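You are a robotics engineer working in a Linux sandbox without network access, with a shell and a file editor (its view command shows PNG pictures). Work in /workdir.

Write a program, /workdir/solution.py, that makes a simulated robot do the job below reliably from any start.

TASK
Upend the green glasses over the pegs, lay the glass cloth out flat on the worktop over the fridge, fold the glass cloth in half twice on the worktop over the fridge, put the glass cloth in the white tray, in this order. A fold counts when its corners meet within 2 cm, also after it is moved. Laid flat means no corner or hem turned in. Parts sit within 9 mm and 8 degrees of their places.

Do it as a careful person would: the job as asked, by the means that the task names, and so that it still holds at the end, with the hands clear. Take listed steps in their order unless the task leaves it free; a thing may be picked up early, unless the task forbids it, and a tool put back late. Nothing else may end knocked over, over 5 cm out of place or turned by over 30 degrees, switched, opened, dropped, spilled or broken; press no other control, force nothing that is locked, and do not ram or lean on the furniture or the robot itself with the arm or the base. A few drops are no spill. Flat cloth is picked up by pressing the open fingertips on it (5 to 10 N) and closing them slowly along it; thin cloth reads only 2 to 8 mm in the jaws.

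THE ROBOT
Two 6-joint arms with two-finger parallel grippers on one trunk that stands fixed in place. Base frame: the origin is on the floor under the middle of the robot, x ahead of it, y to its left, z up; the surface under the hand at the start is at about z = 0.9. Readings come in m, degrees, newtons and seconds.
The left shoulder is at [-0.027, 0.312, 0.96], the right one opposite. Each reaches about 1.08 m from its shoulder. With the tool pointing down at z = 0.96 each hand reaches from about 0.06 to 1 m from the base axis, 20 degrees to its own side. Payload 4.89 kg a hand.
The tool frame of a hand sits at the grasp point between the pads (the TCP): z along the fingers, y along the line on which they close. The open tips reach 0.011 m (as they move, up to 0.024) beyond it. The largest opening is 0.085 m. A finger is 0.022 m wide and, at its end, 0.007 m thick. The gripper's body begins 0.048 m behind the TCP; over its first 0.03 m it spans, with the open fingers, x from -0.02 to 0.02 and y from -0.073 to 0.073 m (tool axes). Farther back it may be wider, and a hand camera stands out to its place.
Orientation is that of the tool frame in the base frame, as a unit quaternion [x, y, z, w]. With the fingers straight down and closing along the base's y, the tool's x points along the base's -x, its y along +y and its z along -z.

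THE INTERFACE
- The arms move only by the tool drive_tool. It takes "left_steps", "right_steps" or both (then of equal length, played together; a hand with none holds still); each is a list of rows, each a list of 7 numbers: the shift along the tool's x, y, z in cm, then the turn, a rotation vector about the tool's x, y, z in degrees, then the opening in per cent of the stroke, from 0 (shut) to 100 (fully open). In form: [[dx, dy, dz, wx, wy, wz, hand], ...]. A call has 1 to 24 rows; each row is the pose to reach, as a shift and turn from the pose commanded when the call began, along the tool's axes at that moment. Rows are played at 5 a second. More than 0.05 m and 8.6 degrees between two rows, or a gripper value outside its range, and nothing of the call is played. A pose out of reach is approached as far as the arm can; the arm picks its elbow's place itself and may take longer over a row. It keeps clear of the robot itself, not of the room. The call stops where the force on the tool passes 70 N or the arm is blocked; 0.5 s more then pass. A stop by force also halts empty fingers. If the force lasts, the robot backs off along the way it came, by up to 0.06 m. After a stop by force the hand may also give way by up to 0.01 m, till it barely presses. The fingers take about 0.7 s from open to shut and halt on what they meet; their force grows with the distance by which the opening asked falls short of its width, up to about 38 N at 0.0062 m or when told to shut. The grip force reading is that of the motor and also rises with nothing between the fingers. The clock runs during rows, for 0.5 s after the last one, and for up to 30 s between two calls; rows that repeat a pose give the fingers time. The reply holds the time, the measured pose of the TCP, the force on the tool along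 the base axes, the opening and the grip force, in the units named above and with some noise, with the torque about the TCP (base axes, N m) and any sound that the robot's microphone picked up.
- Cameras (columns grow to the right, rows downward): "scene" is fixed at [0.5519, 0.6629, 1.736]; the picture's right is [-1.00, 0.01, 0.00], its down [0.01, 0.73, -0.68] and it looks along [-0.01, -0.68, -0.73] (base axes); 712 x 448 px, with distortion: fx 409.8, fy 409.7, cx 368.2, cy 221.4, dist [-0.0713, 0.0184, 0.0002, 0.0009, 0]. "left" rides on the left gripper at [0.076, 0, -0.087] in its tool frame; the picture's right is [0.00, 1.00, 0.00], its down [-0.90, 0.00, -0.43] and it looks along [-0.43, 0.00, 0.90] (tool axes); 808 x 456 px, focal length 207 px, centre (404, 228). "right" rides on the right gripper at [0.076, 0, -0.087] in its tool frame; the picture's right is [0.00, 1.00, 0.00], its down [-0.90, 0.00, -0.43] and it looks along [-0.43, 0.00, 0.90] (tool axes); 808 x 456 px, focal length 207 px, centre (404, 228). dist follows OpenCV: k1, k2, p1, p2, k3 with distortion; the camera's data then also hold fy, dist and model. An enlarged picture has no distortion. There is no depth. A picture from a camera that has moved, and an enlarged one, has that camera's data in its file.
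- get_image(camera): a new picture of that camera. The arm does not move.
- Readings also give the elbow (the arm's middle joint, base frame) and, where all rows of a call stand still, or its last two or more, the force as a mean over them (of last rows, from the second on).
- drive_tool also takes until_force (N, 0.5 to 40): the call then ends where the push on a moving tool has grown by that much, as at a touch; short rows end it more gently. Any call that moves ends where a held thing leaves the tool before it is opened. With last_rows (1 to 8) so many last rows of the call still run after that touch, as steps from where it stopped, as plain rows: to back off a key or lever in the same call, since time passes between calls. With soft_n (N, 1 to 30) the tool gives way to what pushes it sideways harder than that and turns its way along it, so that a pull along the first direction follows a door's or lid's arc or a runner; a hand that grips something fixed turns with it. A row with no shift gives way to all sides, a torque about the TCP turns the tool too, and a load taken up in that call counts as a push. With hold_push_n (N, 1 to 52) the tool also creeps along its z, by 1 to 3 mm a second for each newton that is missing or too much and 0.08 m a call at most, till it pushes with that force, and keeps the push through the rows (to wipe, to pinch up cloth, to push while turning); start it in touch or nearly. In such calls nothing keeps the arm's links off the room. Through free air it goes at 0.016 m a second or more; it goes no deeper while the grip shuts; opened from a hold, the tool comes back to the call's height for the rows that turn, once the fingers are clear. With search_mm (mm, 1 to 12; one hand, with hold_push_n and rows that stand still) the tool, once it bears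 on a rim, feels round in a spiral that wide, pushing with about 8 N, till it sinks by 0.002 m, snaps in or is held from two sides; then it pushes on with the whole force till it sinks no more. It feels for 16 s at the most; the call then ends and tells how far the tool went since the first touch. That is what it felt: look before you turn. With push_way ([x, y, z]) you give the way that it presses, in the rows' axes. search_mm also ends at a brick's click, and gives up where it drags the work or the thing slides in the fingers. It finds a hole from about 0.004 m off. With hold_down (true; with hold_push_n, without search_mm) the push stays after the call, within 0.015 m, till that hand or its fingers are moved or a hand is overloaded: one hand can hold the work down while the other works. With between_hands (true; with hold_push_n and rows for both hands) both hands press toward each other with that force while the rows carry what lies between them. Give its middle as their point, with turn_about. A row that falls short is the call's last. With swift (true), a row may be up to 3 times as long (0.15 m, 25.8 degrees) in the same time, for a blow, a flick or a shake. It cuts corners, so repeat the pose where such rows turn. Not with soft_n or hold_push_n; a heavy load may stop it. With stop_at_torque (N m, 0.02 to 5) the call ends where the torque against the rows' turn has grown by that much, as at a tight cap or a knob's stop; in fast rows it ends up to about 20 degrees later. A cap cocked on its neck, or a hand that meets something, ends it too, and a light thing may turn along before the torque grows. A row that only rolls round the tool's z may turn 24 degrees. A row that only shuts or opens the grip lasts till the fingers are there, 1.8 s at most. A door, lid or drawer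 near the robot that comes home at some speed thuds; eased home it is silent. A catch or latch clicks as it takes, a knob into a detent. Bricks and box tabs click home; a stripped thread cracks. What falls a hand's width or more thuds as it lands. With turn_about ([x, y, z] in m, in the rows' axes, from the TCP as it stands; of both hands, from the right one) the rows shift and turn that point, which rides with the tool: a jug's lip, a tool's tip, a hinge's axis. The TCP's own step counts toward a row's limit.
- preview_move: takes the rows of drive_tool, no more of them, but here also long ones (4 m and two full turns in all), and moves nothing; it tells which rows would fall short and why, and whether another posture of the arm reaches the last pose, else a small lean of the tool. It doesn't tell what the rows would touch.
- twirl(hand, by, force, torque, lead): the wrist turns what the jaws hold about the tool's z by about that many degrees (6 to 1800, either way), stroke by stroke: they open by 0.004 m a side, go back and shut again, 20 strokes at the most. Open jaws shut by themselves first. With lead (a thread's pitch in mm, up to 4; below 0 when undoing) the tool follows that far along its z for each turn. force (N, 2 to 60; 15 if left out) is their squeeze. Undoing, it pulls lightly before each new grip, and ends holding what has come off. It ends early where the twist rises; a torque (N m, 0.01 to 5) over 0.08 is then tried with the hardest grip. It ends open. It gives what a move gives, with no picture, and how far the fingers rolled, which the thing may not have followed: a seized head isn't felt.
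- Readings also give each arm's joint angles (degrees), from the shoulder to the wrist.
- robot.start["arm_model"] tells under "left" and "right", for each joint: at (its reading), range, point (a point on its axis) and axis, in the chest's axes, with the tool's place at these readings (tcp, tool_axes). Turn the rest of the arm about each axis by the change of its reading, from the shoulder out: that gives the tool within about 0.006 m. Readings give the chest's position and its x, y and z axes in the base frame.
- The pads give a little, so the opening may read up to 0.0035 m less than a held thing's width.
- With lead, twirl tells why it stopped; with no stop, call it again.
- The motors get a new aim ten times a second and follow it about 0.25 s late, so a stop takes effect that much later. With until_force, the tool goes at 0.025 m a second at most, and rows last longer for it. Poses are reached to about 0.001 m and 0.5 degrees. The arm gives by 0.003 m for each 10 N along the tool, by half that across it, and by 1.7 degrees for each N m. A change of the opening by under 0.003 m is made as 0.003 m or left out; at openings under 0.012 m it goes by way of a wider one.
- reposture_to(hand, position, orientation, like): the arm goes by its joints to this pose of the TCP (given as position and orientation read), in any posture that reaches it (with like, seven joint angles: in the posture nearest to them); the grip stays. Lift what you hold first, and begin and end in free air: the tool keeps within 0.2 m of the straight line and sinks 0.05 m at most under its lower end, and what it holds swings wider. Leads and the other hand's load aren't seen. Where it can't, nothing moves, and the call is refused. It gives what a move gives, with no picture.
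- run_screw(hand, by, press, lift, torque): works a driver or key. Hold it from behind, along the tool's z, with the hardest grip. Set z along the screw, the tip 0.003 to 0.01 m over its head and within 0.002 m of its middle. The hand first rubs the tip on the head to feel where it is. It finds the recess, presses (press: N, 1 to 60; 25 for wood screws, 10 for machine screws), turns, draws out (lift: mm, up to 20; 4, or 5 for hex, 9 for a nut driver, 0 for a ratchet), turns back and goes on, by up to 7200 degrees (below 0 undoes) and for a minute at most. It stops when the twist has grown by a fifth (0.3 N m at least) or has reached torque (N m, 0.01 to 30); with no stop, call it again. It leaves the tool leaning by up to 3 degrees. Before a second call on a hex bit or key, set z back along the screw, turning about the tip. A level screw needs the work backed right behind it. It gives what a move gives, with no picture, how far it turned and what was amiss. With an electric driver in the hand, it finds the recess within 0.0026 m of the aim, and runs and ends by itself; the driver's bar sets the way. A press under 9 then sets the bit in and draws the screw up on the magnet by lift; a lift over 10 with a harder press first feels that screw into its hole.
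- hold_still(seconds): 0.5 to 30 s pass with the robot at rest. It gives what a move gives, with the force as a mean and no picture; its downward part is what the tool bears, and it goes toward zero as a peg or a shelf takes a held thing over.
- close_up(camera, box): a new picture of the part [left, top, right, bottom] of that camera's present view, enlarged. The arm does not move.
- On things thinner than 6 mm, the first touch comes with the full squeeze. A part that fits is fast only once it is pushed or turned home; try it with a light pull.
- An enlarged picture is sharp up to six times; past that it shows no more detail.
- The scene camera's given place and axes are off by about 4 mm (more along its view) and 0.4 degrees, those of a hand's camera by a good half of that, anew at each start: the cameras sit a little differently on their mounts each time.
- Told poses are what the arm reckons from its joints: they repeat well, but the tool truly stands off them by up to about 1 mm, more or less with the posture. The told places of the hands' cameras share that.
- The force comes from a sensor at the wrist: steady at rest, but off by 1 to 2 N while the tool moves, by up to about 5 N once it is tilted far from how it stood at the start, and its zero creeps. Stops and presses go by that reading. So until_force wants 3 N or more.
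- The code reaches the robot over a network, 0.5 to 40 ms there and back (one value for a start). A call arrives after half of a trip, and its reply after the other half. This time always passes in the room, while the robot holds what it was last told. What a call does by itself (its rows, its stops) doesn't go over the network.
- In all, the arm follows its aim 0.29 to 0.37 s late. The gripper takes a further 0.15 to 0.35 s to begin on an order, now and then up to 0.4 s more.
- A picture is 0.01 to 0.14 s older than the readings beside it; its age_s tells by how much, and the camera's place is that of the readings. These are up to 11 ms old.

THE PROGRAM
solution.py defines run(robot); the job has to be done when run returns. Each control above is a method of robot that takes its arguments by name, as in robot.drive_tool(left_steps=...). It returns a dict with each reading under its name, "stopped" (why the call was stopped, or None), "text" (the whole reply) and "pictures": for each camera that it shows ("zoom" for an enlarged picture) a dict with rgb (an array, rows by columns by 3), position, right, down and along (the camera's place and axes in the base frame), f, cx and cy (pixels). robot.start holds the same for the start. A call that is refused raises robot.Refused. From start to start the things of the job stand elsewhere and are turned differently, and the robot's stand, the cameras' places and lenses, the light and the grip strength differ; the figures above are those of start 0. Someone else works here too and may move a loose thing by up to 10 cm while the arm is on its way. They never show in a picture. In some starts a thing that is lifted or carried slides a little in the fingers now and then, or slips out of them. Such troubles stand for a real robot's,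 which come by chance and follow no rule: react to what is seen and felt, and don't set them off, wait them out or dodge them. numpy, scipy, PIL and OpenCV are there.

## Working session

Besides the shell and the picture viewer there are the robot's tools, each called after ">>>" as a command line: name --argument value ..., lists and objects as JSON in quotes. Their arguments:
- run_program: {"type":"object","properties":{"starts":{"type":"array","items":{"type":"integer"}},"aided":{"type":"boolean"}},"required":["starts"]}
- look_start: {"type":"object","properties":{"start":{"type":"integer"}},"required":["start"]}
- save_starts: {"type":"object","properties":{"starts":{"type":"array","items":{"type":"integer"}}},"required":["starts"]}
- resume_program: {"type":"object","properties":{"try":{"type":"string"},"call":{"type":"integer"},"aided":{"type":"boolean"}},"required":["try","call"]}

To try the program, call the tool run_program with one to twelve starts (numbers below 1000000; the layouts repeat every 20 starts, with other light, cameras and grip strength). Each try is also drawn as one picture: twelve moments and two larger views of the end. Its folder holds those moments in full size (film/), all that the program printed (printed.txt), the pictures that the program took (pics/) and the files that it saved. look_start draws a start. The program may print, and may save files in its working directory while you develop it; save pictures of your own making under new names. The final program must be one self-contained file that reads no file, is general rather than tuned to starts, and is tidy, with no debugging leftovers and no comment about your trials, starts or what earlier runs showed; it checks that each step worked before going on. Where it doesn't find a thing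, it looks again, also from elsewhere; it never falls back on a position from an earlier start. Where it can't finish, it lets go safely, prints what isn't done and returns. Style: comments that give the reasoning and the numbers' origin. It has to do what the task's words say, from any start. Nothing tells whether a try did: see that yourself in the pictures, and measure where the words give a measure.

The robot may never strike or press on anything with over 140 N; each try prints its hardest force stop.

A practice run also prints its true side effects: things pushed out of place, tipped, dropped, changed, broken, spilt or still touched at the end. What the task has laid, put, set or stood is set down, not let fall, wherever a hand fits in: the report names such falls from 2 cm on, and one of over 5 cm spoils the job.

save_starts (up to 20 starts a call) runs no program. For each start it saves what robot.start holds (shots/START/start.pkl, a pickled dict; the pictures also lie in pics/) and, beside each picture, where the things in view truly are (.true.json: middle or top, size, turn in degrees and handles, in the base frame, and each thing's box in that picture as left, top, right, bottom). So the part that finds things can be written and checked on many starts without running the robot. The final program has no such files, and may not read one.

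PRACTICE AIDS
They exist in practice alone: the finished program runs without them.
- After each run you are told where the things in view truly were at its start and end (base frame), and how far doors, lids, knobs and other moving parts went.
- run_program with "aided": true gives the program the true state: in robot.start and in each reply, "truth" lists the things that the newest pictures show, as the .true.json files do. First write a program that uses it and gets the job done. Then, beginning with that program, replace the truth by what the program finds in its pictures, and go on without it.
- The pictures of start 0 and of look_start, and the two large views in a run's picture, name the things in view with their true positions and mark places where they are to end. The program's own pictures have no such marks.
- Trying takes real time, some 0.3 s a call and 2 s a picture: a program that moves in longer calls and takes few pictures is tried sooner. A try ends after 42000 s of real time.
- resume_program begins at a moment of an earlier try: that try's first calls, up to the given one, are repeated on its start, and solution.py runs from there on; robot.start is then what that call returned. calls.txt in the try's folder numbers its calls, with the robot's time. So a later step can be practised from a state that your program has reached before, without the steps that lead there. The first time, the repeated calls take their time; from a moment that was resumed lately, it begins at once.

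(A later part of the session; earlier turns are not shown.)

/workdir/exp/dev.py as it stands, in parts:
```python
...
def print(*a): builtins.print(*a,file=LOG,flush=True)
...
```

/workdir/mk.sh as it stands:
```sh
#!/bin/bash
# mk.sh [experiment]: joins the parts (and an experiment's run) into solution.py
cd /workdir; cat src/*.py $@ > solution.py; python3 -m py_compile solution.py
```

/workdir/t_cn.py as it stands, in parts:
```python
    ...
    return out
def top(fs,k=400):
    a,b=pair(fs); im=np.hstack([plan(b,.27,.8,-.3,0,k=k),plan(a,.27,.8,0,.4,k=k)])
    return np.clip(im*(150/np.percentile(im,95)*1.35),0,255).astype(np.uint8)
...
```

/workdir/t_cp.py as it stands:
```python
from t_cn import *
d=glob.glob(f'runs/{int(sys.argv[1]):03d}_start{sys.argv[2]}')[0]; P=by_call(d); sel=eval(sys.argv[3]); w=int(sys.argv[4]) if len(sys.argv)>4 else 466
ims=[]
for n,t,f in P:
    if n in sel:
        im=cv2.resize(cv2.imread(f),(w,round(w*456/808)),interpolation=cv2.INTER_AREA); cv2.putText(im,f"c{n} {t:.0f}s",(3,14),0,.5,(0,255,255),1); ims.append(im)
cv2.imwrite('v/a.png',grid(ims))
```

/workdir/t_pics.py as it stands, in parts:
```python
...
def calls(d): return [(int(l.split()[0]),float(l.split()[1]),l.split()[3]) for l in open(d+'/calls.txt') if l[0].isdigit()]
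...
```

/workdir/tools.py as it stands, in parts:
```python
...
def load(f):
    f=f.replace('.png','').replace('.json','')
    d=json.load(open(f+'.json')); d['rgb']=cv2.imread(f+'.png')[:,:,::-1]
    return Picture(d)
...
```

View /workdir/v/a.png

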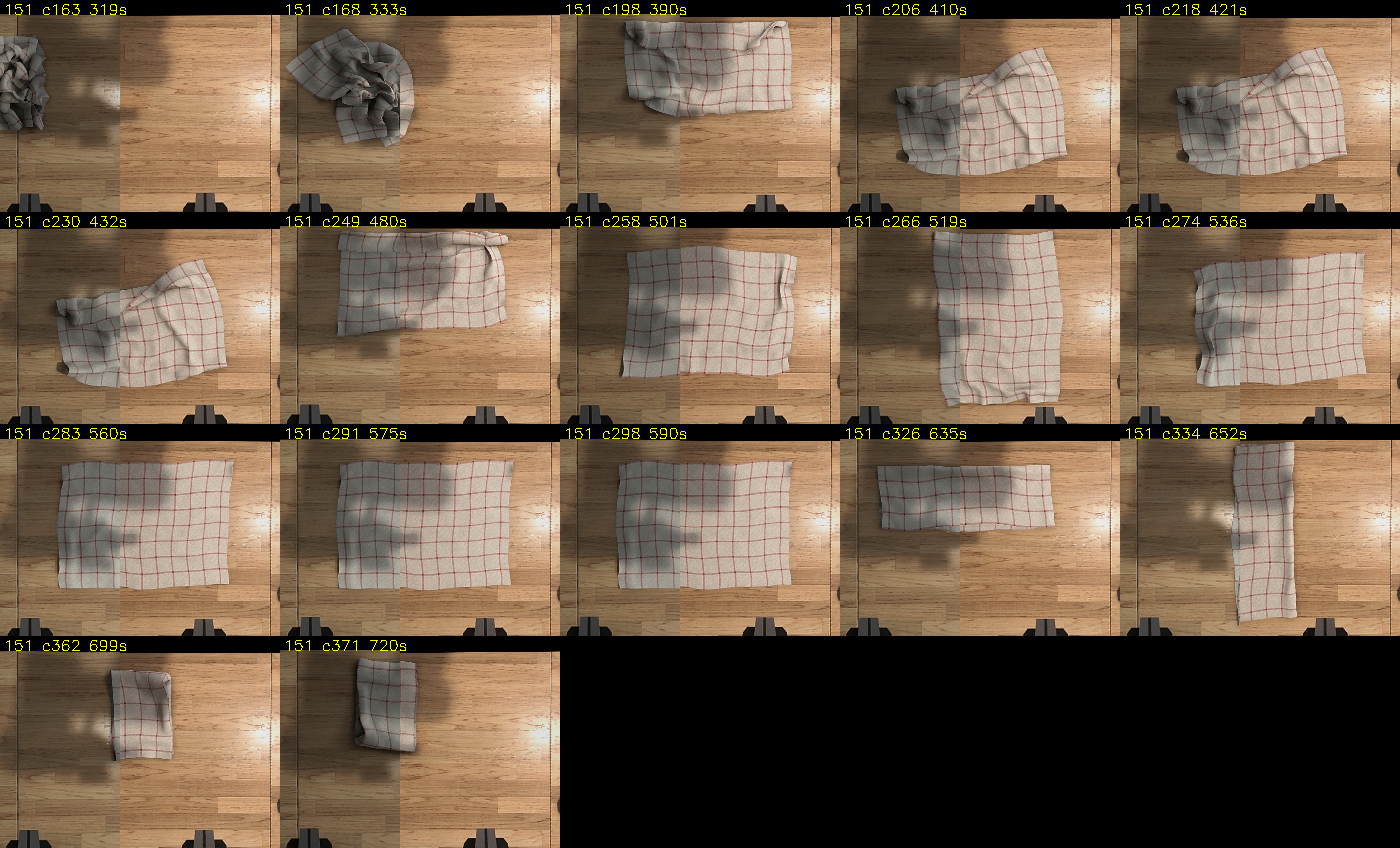

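```bash
cd /workdir && cat runs/072_start157/printed.txt; sed -i 's/def top(fs,k=400)/def top(fs,k=int(__import__("os").environ.get("K",400)))/' t_cn.py; K=250 python t_cn.py 72 "(157,)" "range(60)" 2>&1 | cut -d' ' -f2- | tr '\n' ';'
```

```text
Going on with the cloth, though a corner of the cloth is not where it was.
Going on with the cloth, though the cloth has caught on a finger.
Going on with the cloth, though the cloth has caught on a finger.
Stopped, as the cloth does not come right. Not done: putting the cloth in the tray.
c163 324 0.265 [137. 225. 163. 226.] n1 slant -5;c168 337 0.421 [177. 244. 203. 264.] n2 slant 45;c198 392 0.673 [395. 231. 426. 233.] n1 slant 19;c207 414 0.875 [425. 292. 431. 277.] n2 slant 28;c214 431 0.860 [290. 434. 264. 427.] n2 slant -29;c234 475 0.681 [285. 327. 289. 313.] n2 slant -37;c244 501 0.724 [292. 348. 303. 339.] n2 slant -21;c263 546 0.694 [284. 274. 285. 344.] n2 slant -9;c272 570 0.778 [288. 343. 292. 361.] n2 slant 9;c291 614 0.726 [320. 246. 406. 249.] n2 slant 8;c299 634 0.825 [364. 258. 401. 294.] n2 slant -10;c318 677 0.727 [360. 238. 372. 289.] n2 slant 26;c327 698 0.824 [379. 295. 364. 291.] n3 slant 23;c346 738 0.867 [408. 271. 413. 279.] n2 slant 19;c355 760 0.931 [416. 297. 413. 293.] n3 slant 16;c363 775 0.949 [423. 299. 422. 293.] n3 slant 12;c370 790 0.930 [422. 296. 405. 291.] n2 slant 13;c377 807 0.932 [300. 414. 286. 425.] n1 slant -7;c384 824 0.930 [423. 280. 423. 293.] n2 slant 6;c393 848 0.933 [424. 290. 419. 299.] n2 slant 9;c400 865 0.936 [284. 420. 312. 427.] n3 slant -3;c408 883 0.926 [419. 291. 424. 286.] n3 slant 9;c416 898 0.961 [424. 294. 428. 293.] n3 slant 6;c426 916 0.965 [425. 296. 428. 294.] n3 slant 4;c456 965 0.490 [434. 150. 429. 151.] n4 slant 1;c463 981 0.479 [146. 434. 157. 439.] n3 slant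 13;c491 1029 0.262 [153. 206. 185. 201.] n2 slant -9;c494 1031 0.262 [149. 210. 183. 201.] n2 slant -9;c513 1082 0.198 [220. 132. 209.  73.] n1 slant 13;c521 1097 0.220 [159. 130. 213. 164.] n1 slant 13;c536 1128 0.192 [281.  59. 265.  51.] n0 slant 3;c549 1148 0.192 [276.  64. 266.  49.] n0 slant 1;c585 1237 0.315 [399.  84. 381.  64.] n0 slant 9;c607 1294 0.279 [349.  84. 305. 129.] n1 slant -21;c622 1334 0.358 [432.  86. 410.  50.] n2 slant 19;c640 1374 0.322 [406.  96. 419.  51.] n0 slant -0;c662 1422 0.266 [363. 113. 370.  41.] n1 slant -5;c669 1436 0.268 [368. 123. 374.  37.] n1 slant -14;c676 1451 0.268 [374. 129. 378.  35.] n1 slant -19;c683 1466 0.265 [361. 135. 374.  43.] n1 slant -20;c698 1498 0.269 [431.  96. 392.  63.] n0 slant 18;c716 1537 0.278 [315.  92. 270.  77.] n2 slant 10;c738 1584 0.316 [311. 146. 144. 226.] n0 slant 9;c745 1598 0.405 [300. 277. 243.  70.] n1 slant 17;c752 1613 0.430 [281. 277. 249. 106.] n1 slant 4;c771 1654 0.632 [284. 320. 291. 293.] n1 slant -1;c780 1680 0.902 [306. 427. 305. 408.] n3 slant 36;c787 1697 0.928 [429. 280. 413. 302.] n3 slant -13;c798 1722 0.909 [426. 286. 412. 303.] n3 slant -15;c805 1739 0.923 [289. 416. 313. 433.] n3 slant 14;c812 1756 0.921 [415. 299. 426. 284.] n2 slant -11;c821 1779 0.933 [418. 303. 422. 295.] n3 slant -10;c830 1796 0.939 [303. 424. 301. 424.] n3 slant 25;c837 1814 0.955 [425. 289. 418. 305.] n3 slant -14;c848 1832 0.966 [428. 294. 422. 308.] n3 slant -10;c858 1851 0.957 [428. 294. 426. 310.] n3 slant -7;c893 1905 0.488 [444. 145. 435. 156.] n4 slant 2;c900 1921 0.477 [139. 437. 167. 450.] n4 slant 19;
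```

View /workdir/v/a.png

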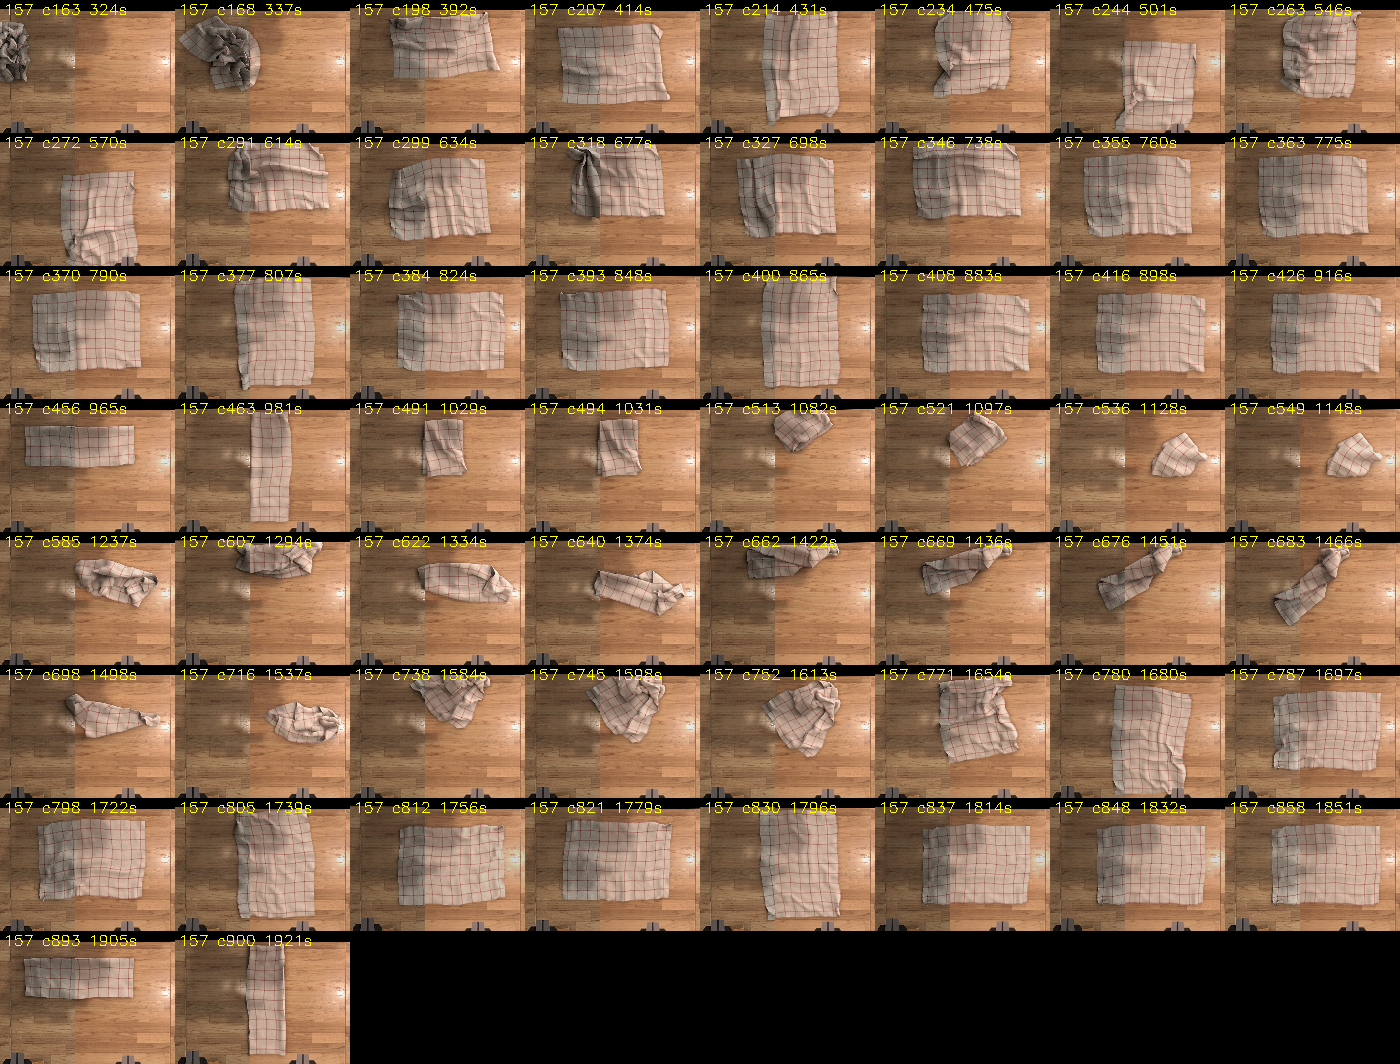

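```bash
cd /workdir && for s in $(seq 148 159); do echo -n "$s: $(tail -1 runs/072_start$s/calls.txt | cut -d' ' -f1-3); "; done; echo; K=330 python t_cn.py 72 "(148,149,150,151,152,153,154,155,156,157,159)" "(1,2,3)" 2>&1 | tr '\n' ';'
```

```text
148: 324 630.2 s; 149: 342 675.2 s; 150: 321 634.5 s; 151: 399 774.1 s; 152: 322 633.7 s; 153: 318 625.9 s; 154: 374 745.8 s; 155: 322 631.1 s; 156: 320 624.7 s; 157: 937 1986.0 s; 158: 201 393.2 s; 159: 323 631.5 s; 
148 c168 335 0.430 [176. 279. 178. 282.] n3 slant 29;148 c197 390 0.704 [414. 247. 436. 215.] n1 slant -1;148 c206 412 0.946 [427. 305. 426. 305.] n4 slant 13;149 c187 375 0.413 [171. 318. 128. 263.] n3 slant 32;149 c217 434 0.706 [427. 238. 437. 198.] n1 slant 5;149 c225 455 0.957 [425. 306. 431. 304.] n4 slant 14;150 c168 340 0.435 [180. 261. 200. 264.] n2 slant 44;150 c188 383 0.715 [427. 243. 448. 218.] n1 slant 22;150 c197 405 0.951 [434. 302. 435. 305.] n4 slant 11;151 c168 333 0.421 [177. 238. 202. 261.] n2 slant 47;151 c198 390 0.653 [408. 192. 411. 214.] n2 slant 16;151 c206 410 0.707 [382. 187. 409. 275.] n1 slant 8;152 c168 338 0.454 [176. 265. 207. 272.] n2 slant 46;152 c197 394 0.722 [407. 224. 439. 235.] n2 slant -0;152 c206 415 0.953 [429. 303. 433. 305.] n4 slant 11;153 c168 334 0.423 [177. 244. 199. 263.] n2 slant 35;153 c188 379 0.813 [436. 265. 438. 240.] n2 slant 5;153 c198 403 0.983 [438. 311. 436. 313.] n4 slant 8;154 c168 333 0.414 [179. 229. 200. 261.] n3 slant 43;154 c198 394 0.656 [393. 225. 430. 216.] n2 slant 1;154 c207 414 0.915 [423. 298. 421. 294.] n4 slant 13;155 c168 336 0.435 [177. 263. 202. 266.] n2 slant 41;155 c198 393 0.761 [405. 248. 438. 242.] n2 slant 6;155 c206 414 0.959 [430. 302. 436. 305.] n4 slant 13;156 c168 336 0.450 [177. 276. 202. 265.] n3 slant 43;156 c197 391 0.681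 [400. 207. 434. 213.] n1 slant -15;156 c205 411 0.948 [426. 304. 428. 305.] n4 slant 13;157 c168 337 0.421 [177. 244. 203. 264.] n2 slant 45;157 c198 392 0.673 [395. 231. 426. 233.] n1 slant 19;157 c207 414 0.875 [425. 292. 431. 277.] n2 slant 28;159 c168 334 0.426 [179. 233. 204. 262.] n2 slant 41;159 c198 393 0.677 [366. 221. 439. 226.] n1 slant 0;159 c206 414 0.950 [432. 304. 430. 301.] n4 slant 14;
```

View /workdir/v/a.png

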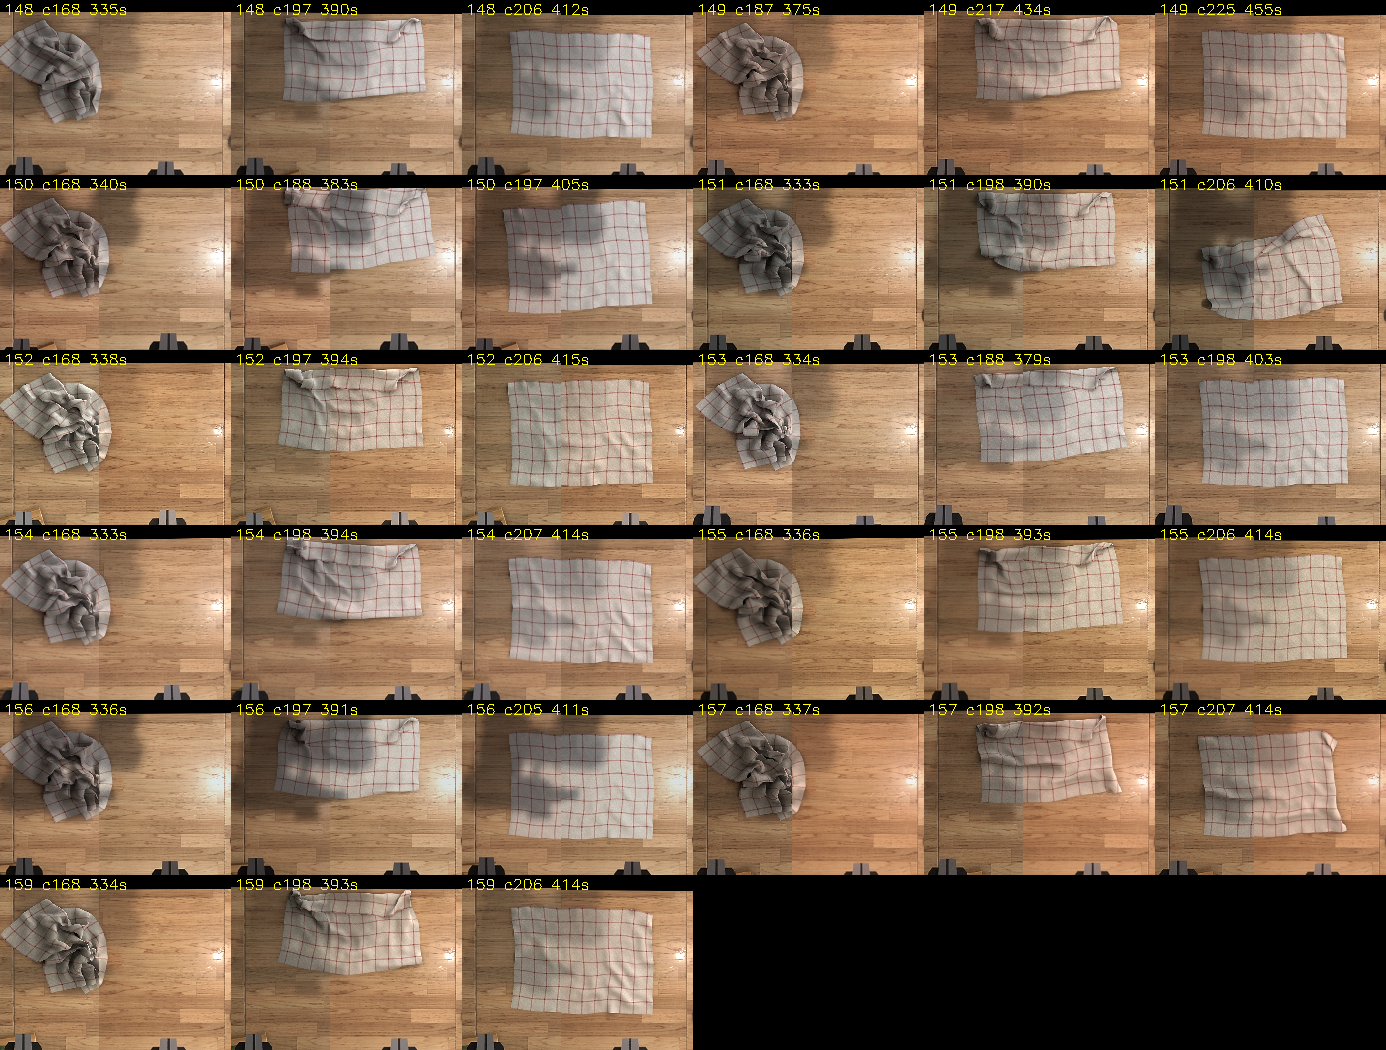

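```bash
cd /workdir && cat exp/dev.py | head -70; cat exp/e41.py; sed -n 1,200p runs/058_start118/log.txt | cut -c1-190 | grep -v "^glass\|seat\|seen" | head -40
```

```text
import pickle
VARIANT={}
np.set_printoptions(precision=3, suppress=True, linewidth=200)
def mm(p): return '('+','.join(f'{v*1000:.0f}' for v in p)+')'
def things(r):
    T=r.get('truth',[]); return T['things'] if isinstance(T,dict) else T
def dev(b,n='',crops=()):
    for s in crops: b.look(s,[264,160,544,318])
    if 'truth' in b.last: b.note(b.robot.get_image(camera='scene'))
    t=[t for t in things(b.last) if t['name']=='glass cloth']
    print(f"{b.last['time']:.0f} {n}",*[f"{s[0].upper()}{mm(b.fingertips(s)-TABLE*Z)}w{b.width(s)*1000:.1f}" for s in SIDES],*(['T',t[0]['lies_open'],*[mm(np.array(c)-TABLE*Z) for c in t[0]['own_corners']],gaps(t[0]['own_corners'])] if t else []))
def gaps(C):
    C=np.array(C); d=lambda i,j: round(1000*norm(C[i]-C[j]))
    return f"G {d(0,3)} {d(1,2)} all {max(d(i,j) for i in range(4) for j in range(i))}" if max(d(0,3),d(1,2))<100 else f"D {d(0,2)} {d(1,3)}"
def peek(b,S,which=range(4)):
    for e in [S.ends[i] for i in which]:
        s='left' if e.p[1]>.04 else 'right'; u,v=S.pictures[SIDES.index(s)].pixels(at(e.p+.025*e.inward,TABLE))*500/808+SURVEY_BOXES[s][:2]
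        u,v=np.clip(u,70,738),np.clip(v,40,416); b.look(s,[u-68,v-38,u+68,v+38])
def dev_sheet(b,S):
    print('   S',round(S.area/.44/.32,3),mm(S.sides),*[f"{mm(c.p)}{c.heading:.0f}{'L' if c.long_first else 'S'}{c.free*1000:.0f}" for c in S.corners]); dev(b,'survey')
def resumed(robot):
    if 'arm_model' not in robot.start:
        s=pickle.load(open('/workdir/shots/0/start.pkl','rb'))
        robot.start={**s,**robot.hold_still(seconds=0.5)}
    b=Body(robot); b.note(robot.get_image(camera='scene')); return b
class FakeTray:
    middle=np.array([.454,-.483]); yaw=-1
    def covers(s,xy,m): return (np.abs(xy[...,0]-.454)<.1325+m)&(np.abs(xy[...,1]+.483)<.1+m)
POSTS0=[(.817,-.118,1.056),(.838,-.186,1.056),(.862,-.252,1.056)]
import json,builtins
LOG=open('log.txt','w'); _tr=open('truth.jsonl','w')
def print(*a): builtins.print(*a,file=LOG,flush=True)
def say(*a): builtins.print(*a,flush=True); print(*a)
def dev_glass(b,n):
    T=things(b.last); _tr.write(json.dumps(dict(n=n,t=b.last['time'],things=[t for t in T if 'juice' in t['name'] or 'peg' in t['name'] or t['name']=='white tray'],L=[b.pose('left').p.tolist(),b.pose('left').R.tolist(),b.width('left')],R=[b.pose('right').p.tolist(),b.pose('right').R.tolist(),b.width('right')]))+'\n'); _tr.flush()
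    s='left' if n=='rolled' else 'right'; P=b.pose(s)
    G=sorted([t for t in T if 'juice' in t['name']],key=lambda t:norm(np.array(t['centre'])-P.p))
    print(f"{b.last['time']:.0f} {n} w {b.width('left')*1000:.0f} {b.width('right')*1000:.0f}",*([mm(P.R.T@(np.array(G[0]['centre'])-P.p)),'tilt',G[0]['tilt']] if G and n!='survey' else []))

import os,re
def start_number(robot):
    m=re.search(r'start(\d+)',os.getcwd()+' '+os.path.realpath('log.txt'))
    if m: return int(m.group(1))
    b=[t for t in things(robot.start) if t['name']=='peg board'][0]['centre']
    B=[[t for c in ('scene','right') for t in json.load(open(f'/workdir/shots/{s}/pics/000_{c}.true.json'))['things'] if t['name']=='peg board'][0]['centre'] for s in range(20)]
    return int(np.linalg.norm(np.array(B)-b,axis=1).argmin())
import traceback
whole=run
def run(robot):
    n=start_number(robot); VARIANT.update(turns=30)
    old=ClothWork.finish
    def finish(self):
        print('== flat')
        try: old(self)
        except Exception as e:
            say('TROUBLE',repr(e)[:100],round(self.body.last['time'])); print(traceback.format_exc()[-900:]); print(self.body.last['text'][:300]); dev(self.body,'trouble'); raise
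    ClothWork.finish=finish
    whole(robot)
6 survey w 74 0
8 survey w 74 0
13 hover w 74 74 (2,1,229) tilt 0
15 hover w 74 74 (2,3,120) tilt 0
38 rolled w 46 74 (0,1,0) tilt 142
52 hub w 74 46 (2,0,51) tilt 179
54 over peg w 74 46 (2,0,51) tilt 180
68 survey w 74 0
71 survey w 74 0
74 hover w 74 74 (60,1,221) tilt 0
75 hover w 74 74 (31,3,116) tilt 0
98 rolled w 46 74 (-1,0,-1) tilt 143
111 hub w 74 46 (-1,-1,54) tilt 179
113 over peg w 74 46 (-1,0,53) tilt 180
127 survey w 74 0
129 survey w 74 0
132 hover w 74 74 (1,5,230) tilt 0
134 hover w 74 74 (-1,2,120) tilt 0
156 rolled w 45 74 (-1,1,-2) tilt 142
170 hub w 74 45 (2,0,53) tilt 180
173 over peg w 74 45 (2,0,53) tilt 180
188 survey w 74 0
191 survey w 74 0
195 hover w 74 74 (158,-1,168) tilt 0
197 hover w 74 74 (86,2,85) tilt 0
221 rolled w 45 74 (1,1,-2) tilt 142
235 hub w 74 46 (25,-0,47) tilt 180
238 over peg w 74 46 (25,-0,46) tilt 180
253 survey w 74 0
255 survey w 74 0
258 hover w 74 74 (2,2,230) tilt 0
259 hover w 74 74 (1,1,121) tilt 0
280 rolled w 47 75 (1,0,-1) tilt 142
294 hub w 74 47 (1,1,53) tilt 180
297 over peg w 74 47 (-1,0,53) tilt 180
312 survey w 74 0
315 survey w 74 0
== flat
   S 0.255 (136,224,156,227) (369,-348)38L34 (593,-350)135S89 (364,-212)-35S55
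322 survey L(569,210,334)w0.0 R(559,-231,326)w0.0 T 0.28 (364,-347,1) (594,-361,3) (588,-199,1) (357,-215,1) D 268 278
```

```bash
cd /workdir && cat > t_pin.py <<'E'
import glob,re,sys
for d in sorted(glob.glob('runs/05[4-8]_*')+glob.glob('runs/061_*')+glob.glob('runs/07[3-9]_*')):
    try: L=open(d+'/log.txt').read().split('\n')
    except: continue
    if '== flat' not in L: continue
    L=L[L.index('== flat'):]; out=[]; S=[]; hang=False
    for l in L:
        if l.startswith('   S '):
            S.append(l.split()[1])
            if len(S)==4: break
        if len(S)==2:
            if 'pinched' in l: out.append('/'.join(re.findall(r'w([\d.]+)',l)))
            if 'span' in l: out.append('span '+l.split()[1])
    print(d[5:].replace('start',''),S[1:],' '.join(out))
E
python t_pin.py; sed -n '/== flat/,$p' runs/058_start112/log.txt | cut -c1-170 | head -32
```

```text
054_72 ['0.535', '0.509', '0.754'] 
054_73 ['0.456', '0.715', '0.947'] 3.5/2.0 span 0.305
054_74 ['0.43', '0.678', '0.941'] 2.4/2.0 span 0.336
054_75 ['0.45', '0.696', '0.938'] 4.0/10.4 span 0.323
054_76 ['0.449', '0.77', '0.953'] 2.4/2.0 span 0.335
054_77 ['0.449', '0.684', '0.952'] 3.5/2.4 span 0.315
054_78 ['0.454', '0.77', '0.954'] 2.8/2.1 span 0.334
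054_79 ['0.447', '0.708', '0.953'] 3.6/2.3 span 0.307
054_80 ['0.433', '0.689', '0.931'] 3.5/0.0 3.5/2.9 span 0.322
054_81 ['0.447', '0.672', '0.948'] 3.9/2.8 span 0.314
054_82 ['0.457', '0.768', '0.957'] 2.7/1.9 span 0.334
054_83 ['0.441', '0.707', '0.96'] 3.2/2.0 span 0.317
055_84 ['0.451', '0.769', '0.972'] 2.8/2.0 span 0.345
055_85 ['0.435', '0.776', '0.954'] 3.5/2.0 span 0.339
055_86 ['0.452', '0.817', '0.967'] 2.5/2.0 span 0.349
055_87 ['0.423', '0.705', '0.926'] 2.4/2.4 span 0.337
055_89 ['0.428', '0.715', '0.913'] 2.8/1.9 span 0.345
055_90 ['0.502', '0.472', '0.715'] 
055_91 ['0.427', '0.782', '0.938'] 2.3/2.0 span 0.351
055_96 ['0.444', '0.784', '0.959'] 2.5/2.0 span 0.338
055_97 ['0.461', '0.794', '0.963'] 2.0/2.0 span 0.335
055_98 ['0.452', '0.709', '0.932'] 2.1/0.0 2.1/8.3 span 0.324
055_99 ['0.459', '0.707', '0.958'] 2.7/1.2 2.7/2.4 span 0.32
056_100 ['0.53', '0.527', '0.267'] 
056_101 ['0.432', '0.716', '0.953'] 2.7/0.0 2.7/2.7 span 0.304
056_102 ['0.451', '0.765', '0.966'] 2.3/2.0 span 0.333
056_103 ['0.416', '0.576', '0.57'] 2.9/3.2 span 0.419
056_104 ['0.449', '0.794', '0.956'] 2.5/2.1 span 0.346
056_105 ['0.444', '0.767', '0.953'] 3.2/1.9 span 0.337
056_106 ['0.484', '0.463', '0.532'] 
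056_107 ['0.433', '0.764', '0.954'] 2.0/2.0 span 0.335
056_108 ['0.451', '0.807', '0.973'] 2.8/2.0 span 0.348
056_109 ['0.441', '0.717', '0.966'] 2.3/2.0 span 0.34
056_110 ['0.517', '0.516', '0.612'] 
058_112 ['0.456', '0.701', '0.919'] 2.8/2.5 span 0.352
058_113 ['0.413', '0.77', '0.951'] 3.1/2.1 span 0.332
058_114 ['0.453', '0.805', '0.96'] 3.0/2.7 span 0.34
058_115 ['0.433', '0.769', '0.959'] 2.9/1.9 span 0.337
058_116 ['0.412', '0.784', '0.947'] 2.9/2.0 span 0.332
058_117 ['0.425', '0.666', '0.919'] 2.4/0.8 2.4/5.9 span 0.31
058_118 ['0.404', '0.427', '0.467'] 2.6/6.4 span 0.345
058_119 ['0.414', '0.754', '0.925'] 3.0/1.5 span 0.344
058_120 ['0.423', '0.794', '0.976'] 2.6/2.0 span 0.334
058_121 ['0.458', '0.724', '0.957'] 2.9/0.0 2.9/2.4 span 0.331
058_122 ['0.424', '0.421', '0.396'] 2.9/6.5 span 0.323
058_123 ['0.435', '0.762', '0.946'] 2.5/2.5 span 0.338
061_124 ['0.459', '0.753', '0.935'] 51.9/0.0 51.9/2.0 2.7/2.0 span 0.354
061_125 ['0.421', '0.259', '0.25'] 52.0/2.1 2.3/2.1 span 0.341
061_126 ['0.458', '0.259', '0.269'] 52.0/2.0 2.4/2.0 span 0.334
061_127 ['0.459', '0.2', '0.311'] 52.3/1.2 52.3/7.7 2.9/7.7 span 0.33
061_128 ['0.418', '0.682', '0.949'] 52.0/0.0 52.0/6.8 2.3/6.8 span 0.331
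061_129 ['0.423', '0.712', '0.675'] 51.9/1.5 2.4/1.5 span 0.37
061_130 ['0.451', '0.799', '0.967'] 52.0/2.0 2.3/2.0 span 0.352
061_131 ['0.423', '0.476', '0.476'] 52.5/1.7 2.6/1.7
061_132 ['0.449', '0.425', '0.316'] 52.8/0.4 52.8/2.4 2.4/2.4 span 0.32
061_133 ['0.435', '0.228', '0.346'] 52.4/2.0 2.9/2.0 span 0.344
061_134 ['0.431', '0.718', '0.889'] 52.0/2.0 2.4/2.0 span 0.337
061_135 ['0.451', '0.798', '0.968'] 52.7/1.9 1.9/1.9 span 0.335
== flat
   S 0.248 (134,227,156,221) (366,-347)52L58 (591,-355)134S89
326 survey L(571,210,333)w0.0 R(561,-230,325)w0.0 T 0.28 (364,-347,1) (594,-361,3) (588,-199,1) (357,-215,1) D 268 278
   S 0.456 (176,259,199,291) (335,-161)-3S55 (441,-302)86L97 (638,-134)160S94
340 survey L(571,210,333)w0.0 R(560,-230,326)w0.0 T 0.49 (442,-310,1) (642,-137,3) (632,-14,8) (369,-173,1) D 352 275
   option False (0, 180) 42 0.083
   tip (638,-134) (643,-136)
   tip (441,-302) (436,-313)
353 pinched L(603,-124,2)w2.8 R(439,-271,1)w2.5 T 0.49 (444,-281,0) (619,-130,1) (636,-10,7) (369,-173,1) D 332 254
   span 0.352 [ 0.3 -2.1 -1. ] [-0.1  2.4 -0.5]
366 hang L(500,239,360)w2.5 R(500,-119,360)w1.9 T 0.18 (508,-115,351) (510,248,351) (451,299,121) (487,-127,101) D 477 451
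372 laid L(351,237,8)w1.9 R(350,-117,8)w1.9 T 0.74 (358,-114,2) (362,248,6) (518,305,1) (583,-124,1) D 449 433
   S 0.701 (409,247,423,213) (332,-146)58L51 (581,-120)133L89 (312,264)-36L59
379 survey L(570,211,335)w0.0 R(560,-231,326)w0.0 T 0.74 (358,-108,2) (368,253,13) (511,305,1) (583,-123,1) D 440 433
   dent 10 -27
394 shoved L(588,211,1)w85.6 R(590,-91,1)w85.6 T 0.98 (361,-147,7) (382,275,1) (690,278,1) (671,-153,1) D 537 516
   S 0.919 (424,306,415,301) (362,-147)44S51 (668,-147)127L89 (687,270)-136S92 (385,273)-47L82
400 survey L(570,210,336)w0.0 R(559,-230,326)w0.0 T 0.98 (362,-147,7) (382,275,1) (691,278,1) (671,-153,1) D 537 516
   dent 9 -12
411 shoved L(682,101,1)w85.9 R(387,99,0)w85.9 T 0.96 (315,250,7) (737,251,1) (762,-52,1) (326,-51,1) D 539 510
   S 0.906 (301,427,288,414) (328,-45)38L89 (759,-50)139S89 (318,257)-47S56
416 survey L(569,212,330)w0.0 R(559,-233,317)w0.0 T 0.97 (316,253,7) (738,250,1) (761,-54,1) (325,-50,1) D 541 510
426 shoved L(536,249,1)w85.9 R(538,-48,0)w85.9 T 0.97 (683,326,7) (694,-98,1) (395,-131,1) (386,308,1) D 540 510
   S 0.91 (434,297,415,295) (394,-128)49S92 (685,322)-133S55 (388,308)-50L50
432 survey L(568,210,332)w0.0 R(563,-231,320)w0.0 T 0.98 (685,325,7) (693,-99,1) (392,-130,1) (386,308,1) D 541 510
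   dent 18 -15
448 shoved L(587,207,0)w86.8 R(587,-87,-0)w86.5 T 0.99 (665,270,7) (666,-151,1) (360,-175,1) (364,262,1) D 540 512
   S 0.92 (422,300,413,300) (362,-172)49S91 (666,267)-136S47 (365,253)-51L89
455 survey L(570,210,336)w0.0 R(560,-230,325)w0.0 T 0.99 (666,270,7) (667,-152,1) (360,-175,1) (364,262,1) D 540 513
   dent 11 -17
466 shoved L(681,102,1)w86.5 R(388,100,1)w85.6 T 0.98 (761,-47,7) (333,-55,1) (311,251,1) (744,248,1) D 540 511
   S 0.909 (304,426,280,425) (334,-50)46L38 (762,-47)140S92 (741,235)-142L85
```

```bash
cd /workdir && cat > t_pin2.py <<'E'
import glob,sys
for d in sorted(glob.glob(sys.argv[1])):
    C=[l.split() for l in open(d+'/calls.txt')]
    s=''.join({'drive_tool':'d','close_up':'C','get_image':'g','preview_move':'p','hold_still':'h'}.get(c[3],'?') for c in C)
    parts=s.split('CC')
    print(d[5:],len(parts),parts[2] if len(parts)>2 else '')
E
python t_pin2.py 'runs/062_*'; python t_pin2.py 'runs/072_*'; python t_cp.py 72 148 "range(169,196)" 350
```

```text
062_start136 14 pdggdggddddddddddd
062_start137 14 pdggdggddddddddddd
062_start138 14 pdggdggdddddggdggddddddddddd
062_start139 1 
062_start140 14 pdggdggddddddddddd
062_start141 14 pdggdggdddddggdggddddddddddd
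062_start142 14 pdggdggdddddggdggddddddddddd
062_start143 14 pdggdggddddddddddd
062_start144 17 pdggdggdddddggdggddddddddddd
062_start145 14 pdggdggddddddddddd
062_start146 30 pdggdggdddddggdggddddddddddd
062_start147 34 pdggdggdddddggdggddddddddddd
072_start148 14 pdggdggdddddggdggdddddddddd
072_start149 14 pdggdggdddddggdggddddddddddd
072_start150 15 pdggdggddddddddddd
072_start151 21 pdggdggdddddggdggddddddddddd
072_start152 14 pdggdggdddddggdggdddddddddd
072_start153 14 pdggdggddddddddddd
072_start154 20 pdggdggdddddggdggddddddddddd
072_start155 14 pdggdggdddddggdggddddddddddd
072_start156 14 pdggdggdddddggdggdddddddddd
072_start157 65 pdggdggdddddggdggddddddddddd
072_start158 1 
072_start159 14 pdggdggdddddggdggddddddddddd
```

View /workdir/v/a.png

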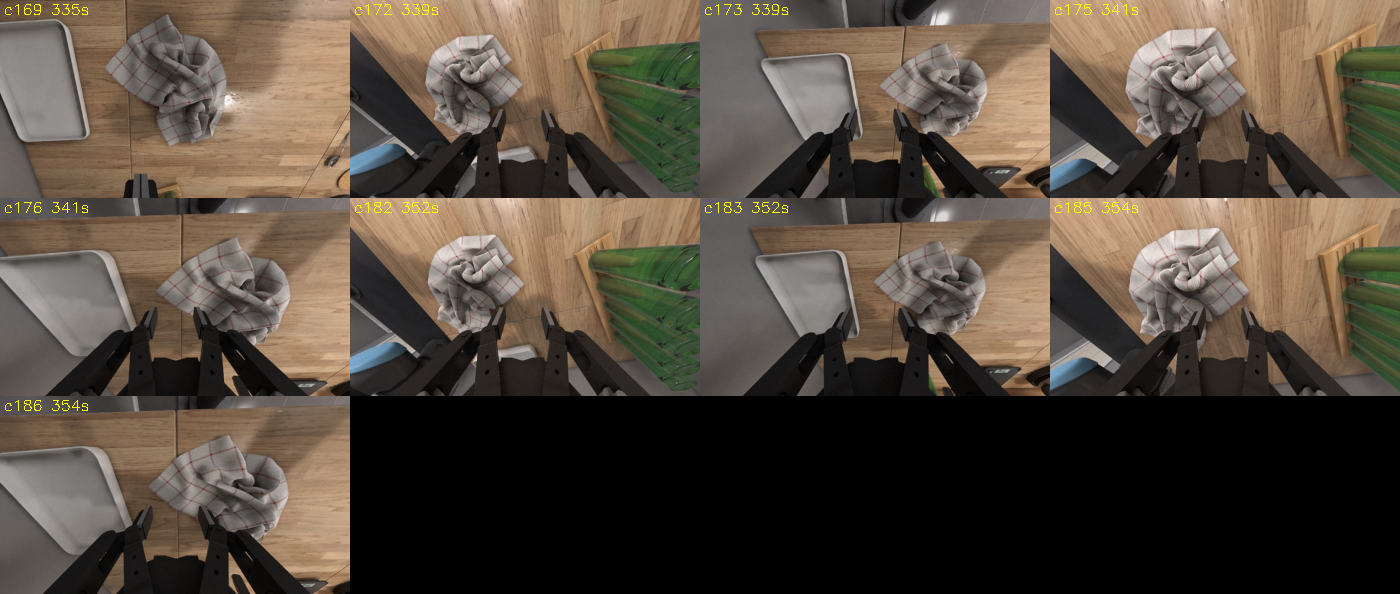

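```bash
cd /workdir
python - <<'E'
import json,numpy as np
for s in range(20):
    T={}
    for c in ('scene','right','left'):
        for t in json.load(open(f'shots/{s}/pics/000_{c}.true.json'))['things']:
            T[(t['name'],tuple(t.get('centre',t.get('top',[0]))))]=t
    G=sorted([tuple(np.round(k[1][:2],2)) for k in T if 'juice' in k[0]])
    print(s,' '.join(f'({x:.2f},{y:.2f})' for x,y in G),[np.round(k[1][:2],2).tolist() for k in T if k[0] in('peg board','glass cloth')])
E
cat m.sh final.sh
```

```text
0 (0.64,-0.13) (0.67,-0.28) (0.68,-0.52) (0.68,-0.44) (0.69,-0.37) [[0.86, -0.25], [0.47, -0.27]]
1 (0.66,-0.45) (0.66,-0.28) (0.70,-0.54) (0.72,-0.36) (0.73,-0.18) [[0.84, -0.36], [0.47, -0.27]]
2 (0.62,-0.20) (0.64,-0.28) (0.68,-0.45) (0.69,-0.52) (0.74,-0.37) [[0.88, -0.28], [0.47, -0.27]]
3 (0.64,-0.27) (0.69,-0.34) (0.71,-0.53) (0.71,-0.09) (0.72,-0.45) [[0.87, -0.25], [0.47, -0.27]]
4 (0.63,-0.14) (0.64,-0.33) (0.64,-0.25) (0.67,-0.43) (0.71,-0.54) [[0.8, -0.3], [0.47, -0.27]]
5 (0.66,-0.36) (0.67,-0.44) (0.67,-0.12) (0.68,-0.29) (0.70,-0.56) [[0.78, -0.28], [0.47, -0.27]]
6 (0.57,-0.12) (0.63,-0.28) (0.71,-0.42) (0.74,-0.53) (0.74,-0.34) [[0.84, -0.25], [0.47, -0.27]]
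7 (0.66,-0.08) (0.68,-0.53) (0.69,-0.27) (0.70,-0.44) (0.70,-0.35) [[0.79, -0.34], [0.47, -0.27]]
8 (0.67,-0.53) (0.69,-0.17) (0.70,-0.44) (0.72,-0.36) (0.73,-0.26) [[0.88, -0.25], [0.47, -0.27]]
9 (0.57,-0.10) (0.70,-0.53) (0.71,-0.36) (0.72,-0.44) (0.74,-0.25) [[0.87, -0.31], [0.47, -0.27]]
10 (0.64,-0.26) (0.64,-0.11) (0.67,-0.51) (0.71,-0.34) (0.72,-0.41) [[0.86, -0.29], [0.47, -0.27]]
11 (0.66,-0.34) (0.66,-0.16) (0.69,-0.27) (0.73,-0.50) (0.73,-0.35) [[0.83, -0.34], [0.47, -0.27]]
12 (0.68,-0.44) (0.68,-0.36) (0.68,-0.26) (0.69,-0.06) (0.70,-0.54) [[0.83, -0.34], [0.47, -0.27]]
13 (0.58,-0.12) (0.64,-0.28) (0.68,-0.36) (0.69,-0.53) (0.71,-0.44) [[0.84, -0.29], [0.47, -0.27]]
14 (0.62,-0.18) (0.67,-0.34) (0.68,-0.55) (0.68,-0.44) (0.68,-0.27) [[0.77, -0.39], [0.47, -0.27]]
15 (0.62,-0.17) (0.67,-0.44) (0.68,-0.36) (0.69,-0.28) (0.71,-0.52) [[0.81, -0.38], [0.47, -0.27]]
16 (0.65,-0.18) (0.66,-0.26) (0.68,-0.53) (0.68,-0.45) (0.69,-0.35) [[0.81, -0.38], [0.47, -0.27]]
17 (0.64,-0.26) (0.65,-0.13) (0.66,-0.44) (0.72,-0.53) (0.73,-0.31) [[0.84, -0.3], [0.47, -0.27]]
18 (0.58,-0.12) (0.68,-0.55) (0.68,-0.44) (0.68,-0.27) (0.69,-0.35) [[0.77, -0.33], [0.47, -0.27]]
19 (0.63,-0.15) (0.65,-0.44) (0.65,-0.35) (0.66,-0.53) (0.69,-0.26) [[0.81, -0.37], [0.47, -0.27]]
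#!/bin/bash
cd /workdir; ./mk.sh exp/dev.py "$@"
#!/bin/bash
cd /workdir; cat src/*.py | grep -v '# dev$' | sed 's/except Trouble as trouble:  # quiet/except Trouble:/' > solution.py; python -m pyflakes solution.py 2>/dev/null; grep -n 'VARIANT\|dev(' solution.py; wc -l solution.py
```

```bash
cd /workdir && cat t_tw.py; sed -n '/== tray/,$p' runs/058_start113/log.txt | cut -c1-170; python t_cp.py 72 148 "range(292,330)" 466
```

```text
import re,glob,sys,numpy as np
for d in sorted(glob.glob(sys.argv[1])):
    try: L=open(d+'/log.txt').read().split('\n')
    except: continue
    f=False; out=[]
    for l in L:
        if l.startswith('=='): f=l.startswith('== '+sys.argv[2])
        m=re.match(r'\d+ (edge|scooped|hanging|over|laid|drawn|down) ',l)
        if not f or not m or ' T ' not in l: continue
        C=np.array([eval(c) for c in re.findall(r'\([-\d]+,[-\d]+,[-\d]+\)',l.split(' T ')[1])]); w=re.findall(r'w([\d.]+)',l); C=C[C[:,0]<340] if m[1]=='edge' else C
        if m[1]=='edge':
            seen=[eval(c) for c in re.findall(r'\([-\d]+,[-\d]+\)',l)[1:3]]
            if len(C)==0: continue
            i=int(abs(C[0,1]-seen[0][1])>60)
            out.append(f"| {'LR'[i]} seen {seen[i][0]},{seen[1-i][0]} "+' '.join(f"{c[0]}/{(c[1]-seen[i][1])*(1-2*i)}/{c[2]}" for c in C[np.argsort(C[:,2])]))
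        elif out: out.append(m[1][0]+':'+w[i]+','+w[1-i])
    if out: print(d[5:].replace('_start',' '),*out)
== tray
553 shoved L(450,-31,2)w86.3 R(450,-300,276)w0.0 T 0.25 (341,-105,3) (344,-97,4) (342,-105,6) (343,-105,1) G 3 8 all 9
   S 0.24 (145,214,157,218) (334,36)-28S32 (342,-106)41L88 (553,42)-131S92
559 survey L(570,211,332)w0.0 R(560,-230,325)w0.0 T 0.25 (341,-105,3) (344,-97,4) (342,-105,6) (343,-105,1) G 3 8 all 9
   line None
569 shoved L(363,-61,3)w86.1 R(450,-300,289)w84.8 T 0.26 (274,-131,-2) (277,-123,0) (275,-131,3) (276,-131,-4) G 3 9 all 9
   over 0.12 0.24 3
   over 0.17 0.13 2
573 edge (-2,1) (275,15) (275,-135) L(302,-9,77)w85.3 R(303,-110,80)w84.8 T 0.26 (274,-131,-2) (277,-124,0) (274,-131,3) (276,-131,-4) G 3 8 all 8
583 scooped L(295,-7,5)w4.4 R(295,-112,9)w4.4 T 0.24 (278,-129,30) (281,-122,29) (279,-129,33) (281,-129,26) G 5 8 all 8
   span 0.101 [ 1.2 -1.2  1.4] [-0.6  1.8 -0.4]
588 hanging L(445,-39,257)w3.9 R(445,-141,259)w3.9 T 0.06 (437,-158,285) (438,-150,283) (438,-158,287) (437,-158,280) G 5 9 all 9
   tray (483,-487)
594 over L(610,-424,252)w3.9 R(615,-526,254)w3.9 T 0.06 (596,-528,280) (600,-523,276) (597,-527,282) (598,-530,276) G 5 8 all 8
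597 sinking L(458,-435,59)w3.9 R(464,-536,60)w3.9 T 0.2 (450,-538,89) (453,-533,84) (452,-537,91) (452,-540,85) G 5 8 all 8
600 laid L(399,-438,15)w3.9 R(406,-539,17)w3.9 T 0.23 (394,-541,46) (397,-536,41) (395,-540,48) (395,-544,42) G 5 8 all 8
612 end L(451,151,274)w29.9 R(500,-400,226)w29.9 T 0.27 (372,-556,8) (375,-547,9) (372,-552,10) (374,-558,5) G 4 6 all 12
   in tray 0.89 0.0
Done: the glasses are on the pegs and the folded cloth is in the tray.
```

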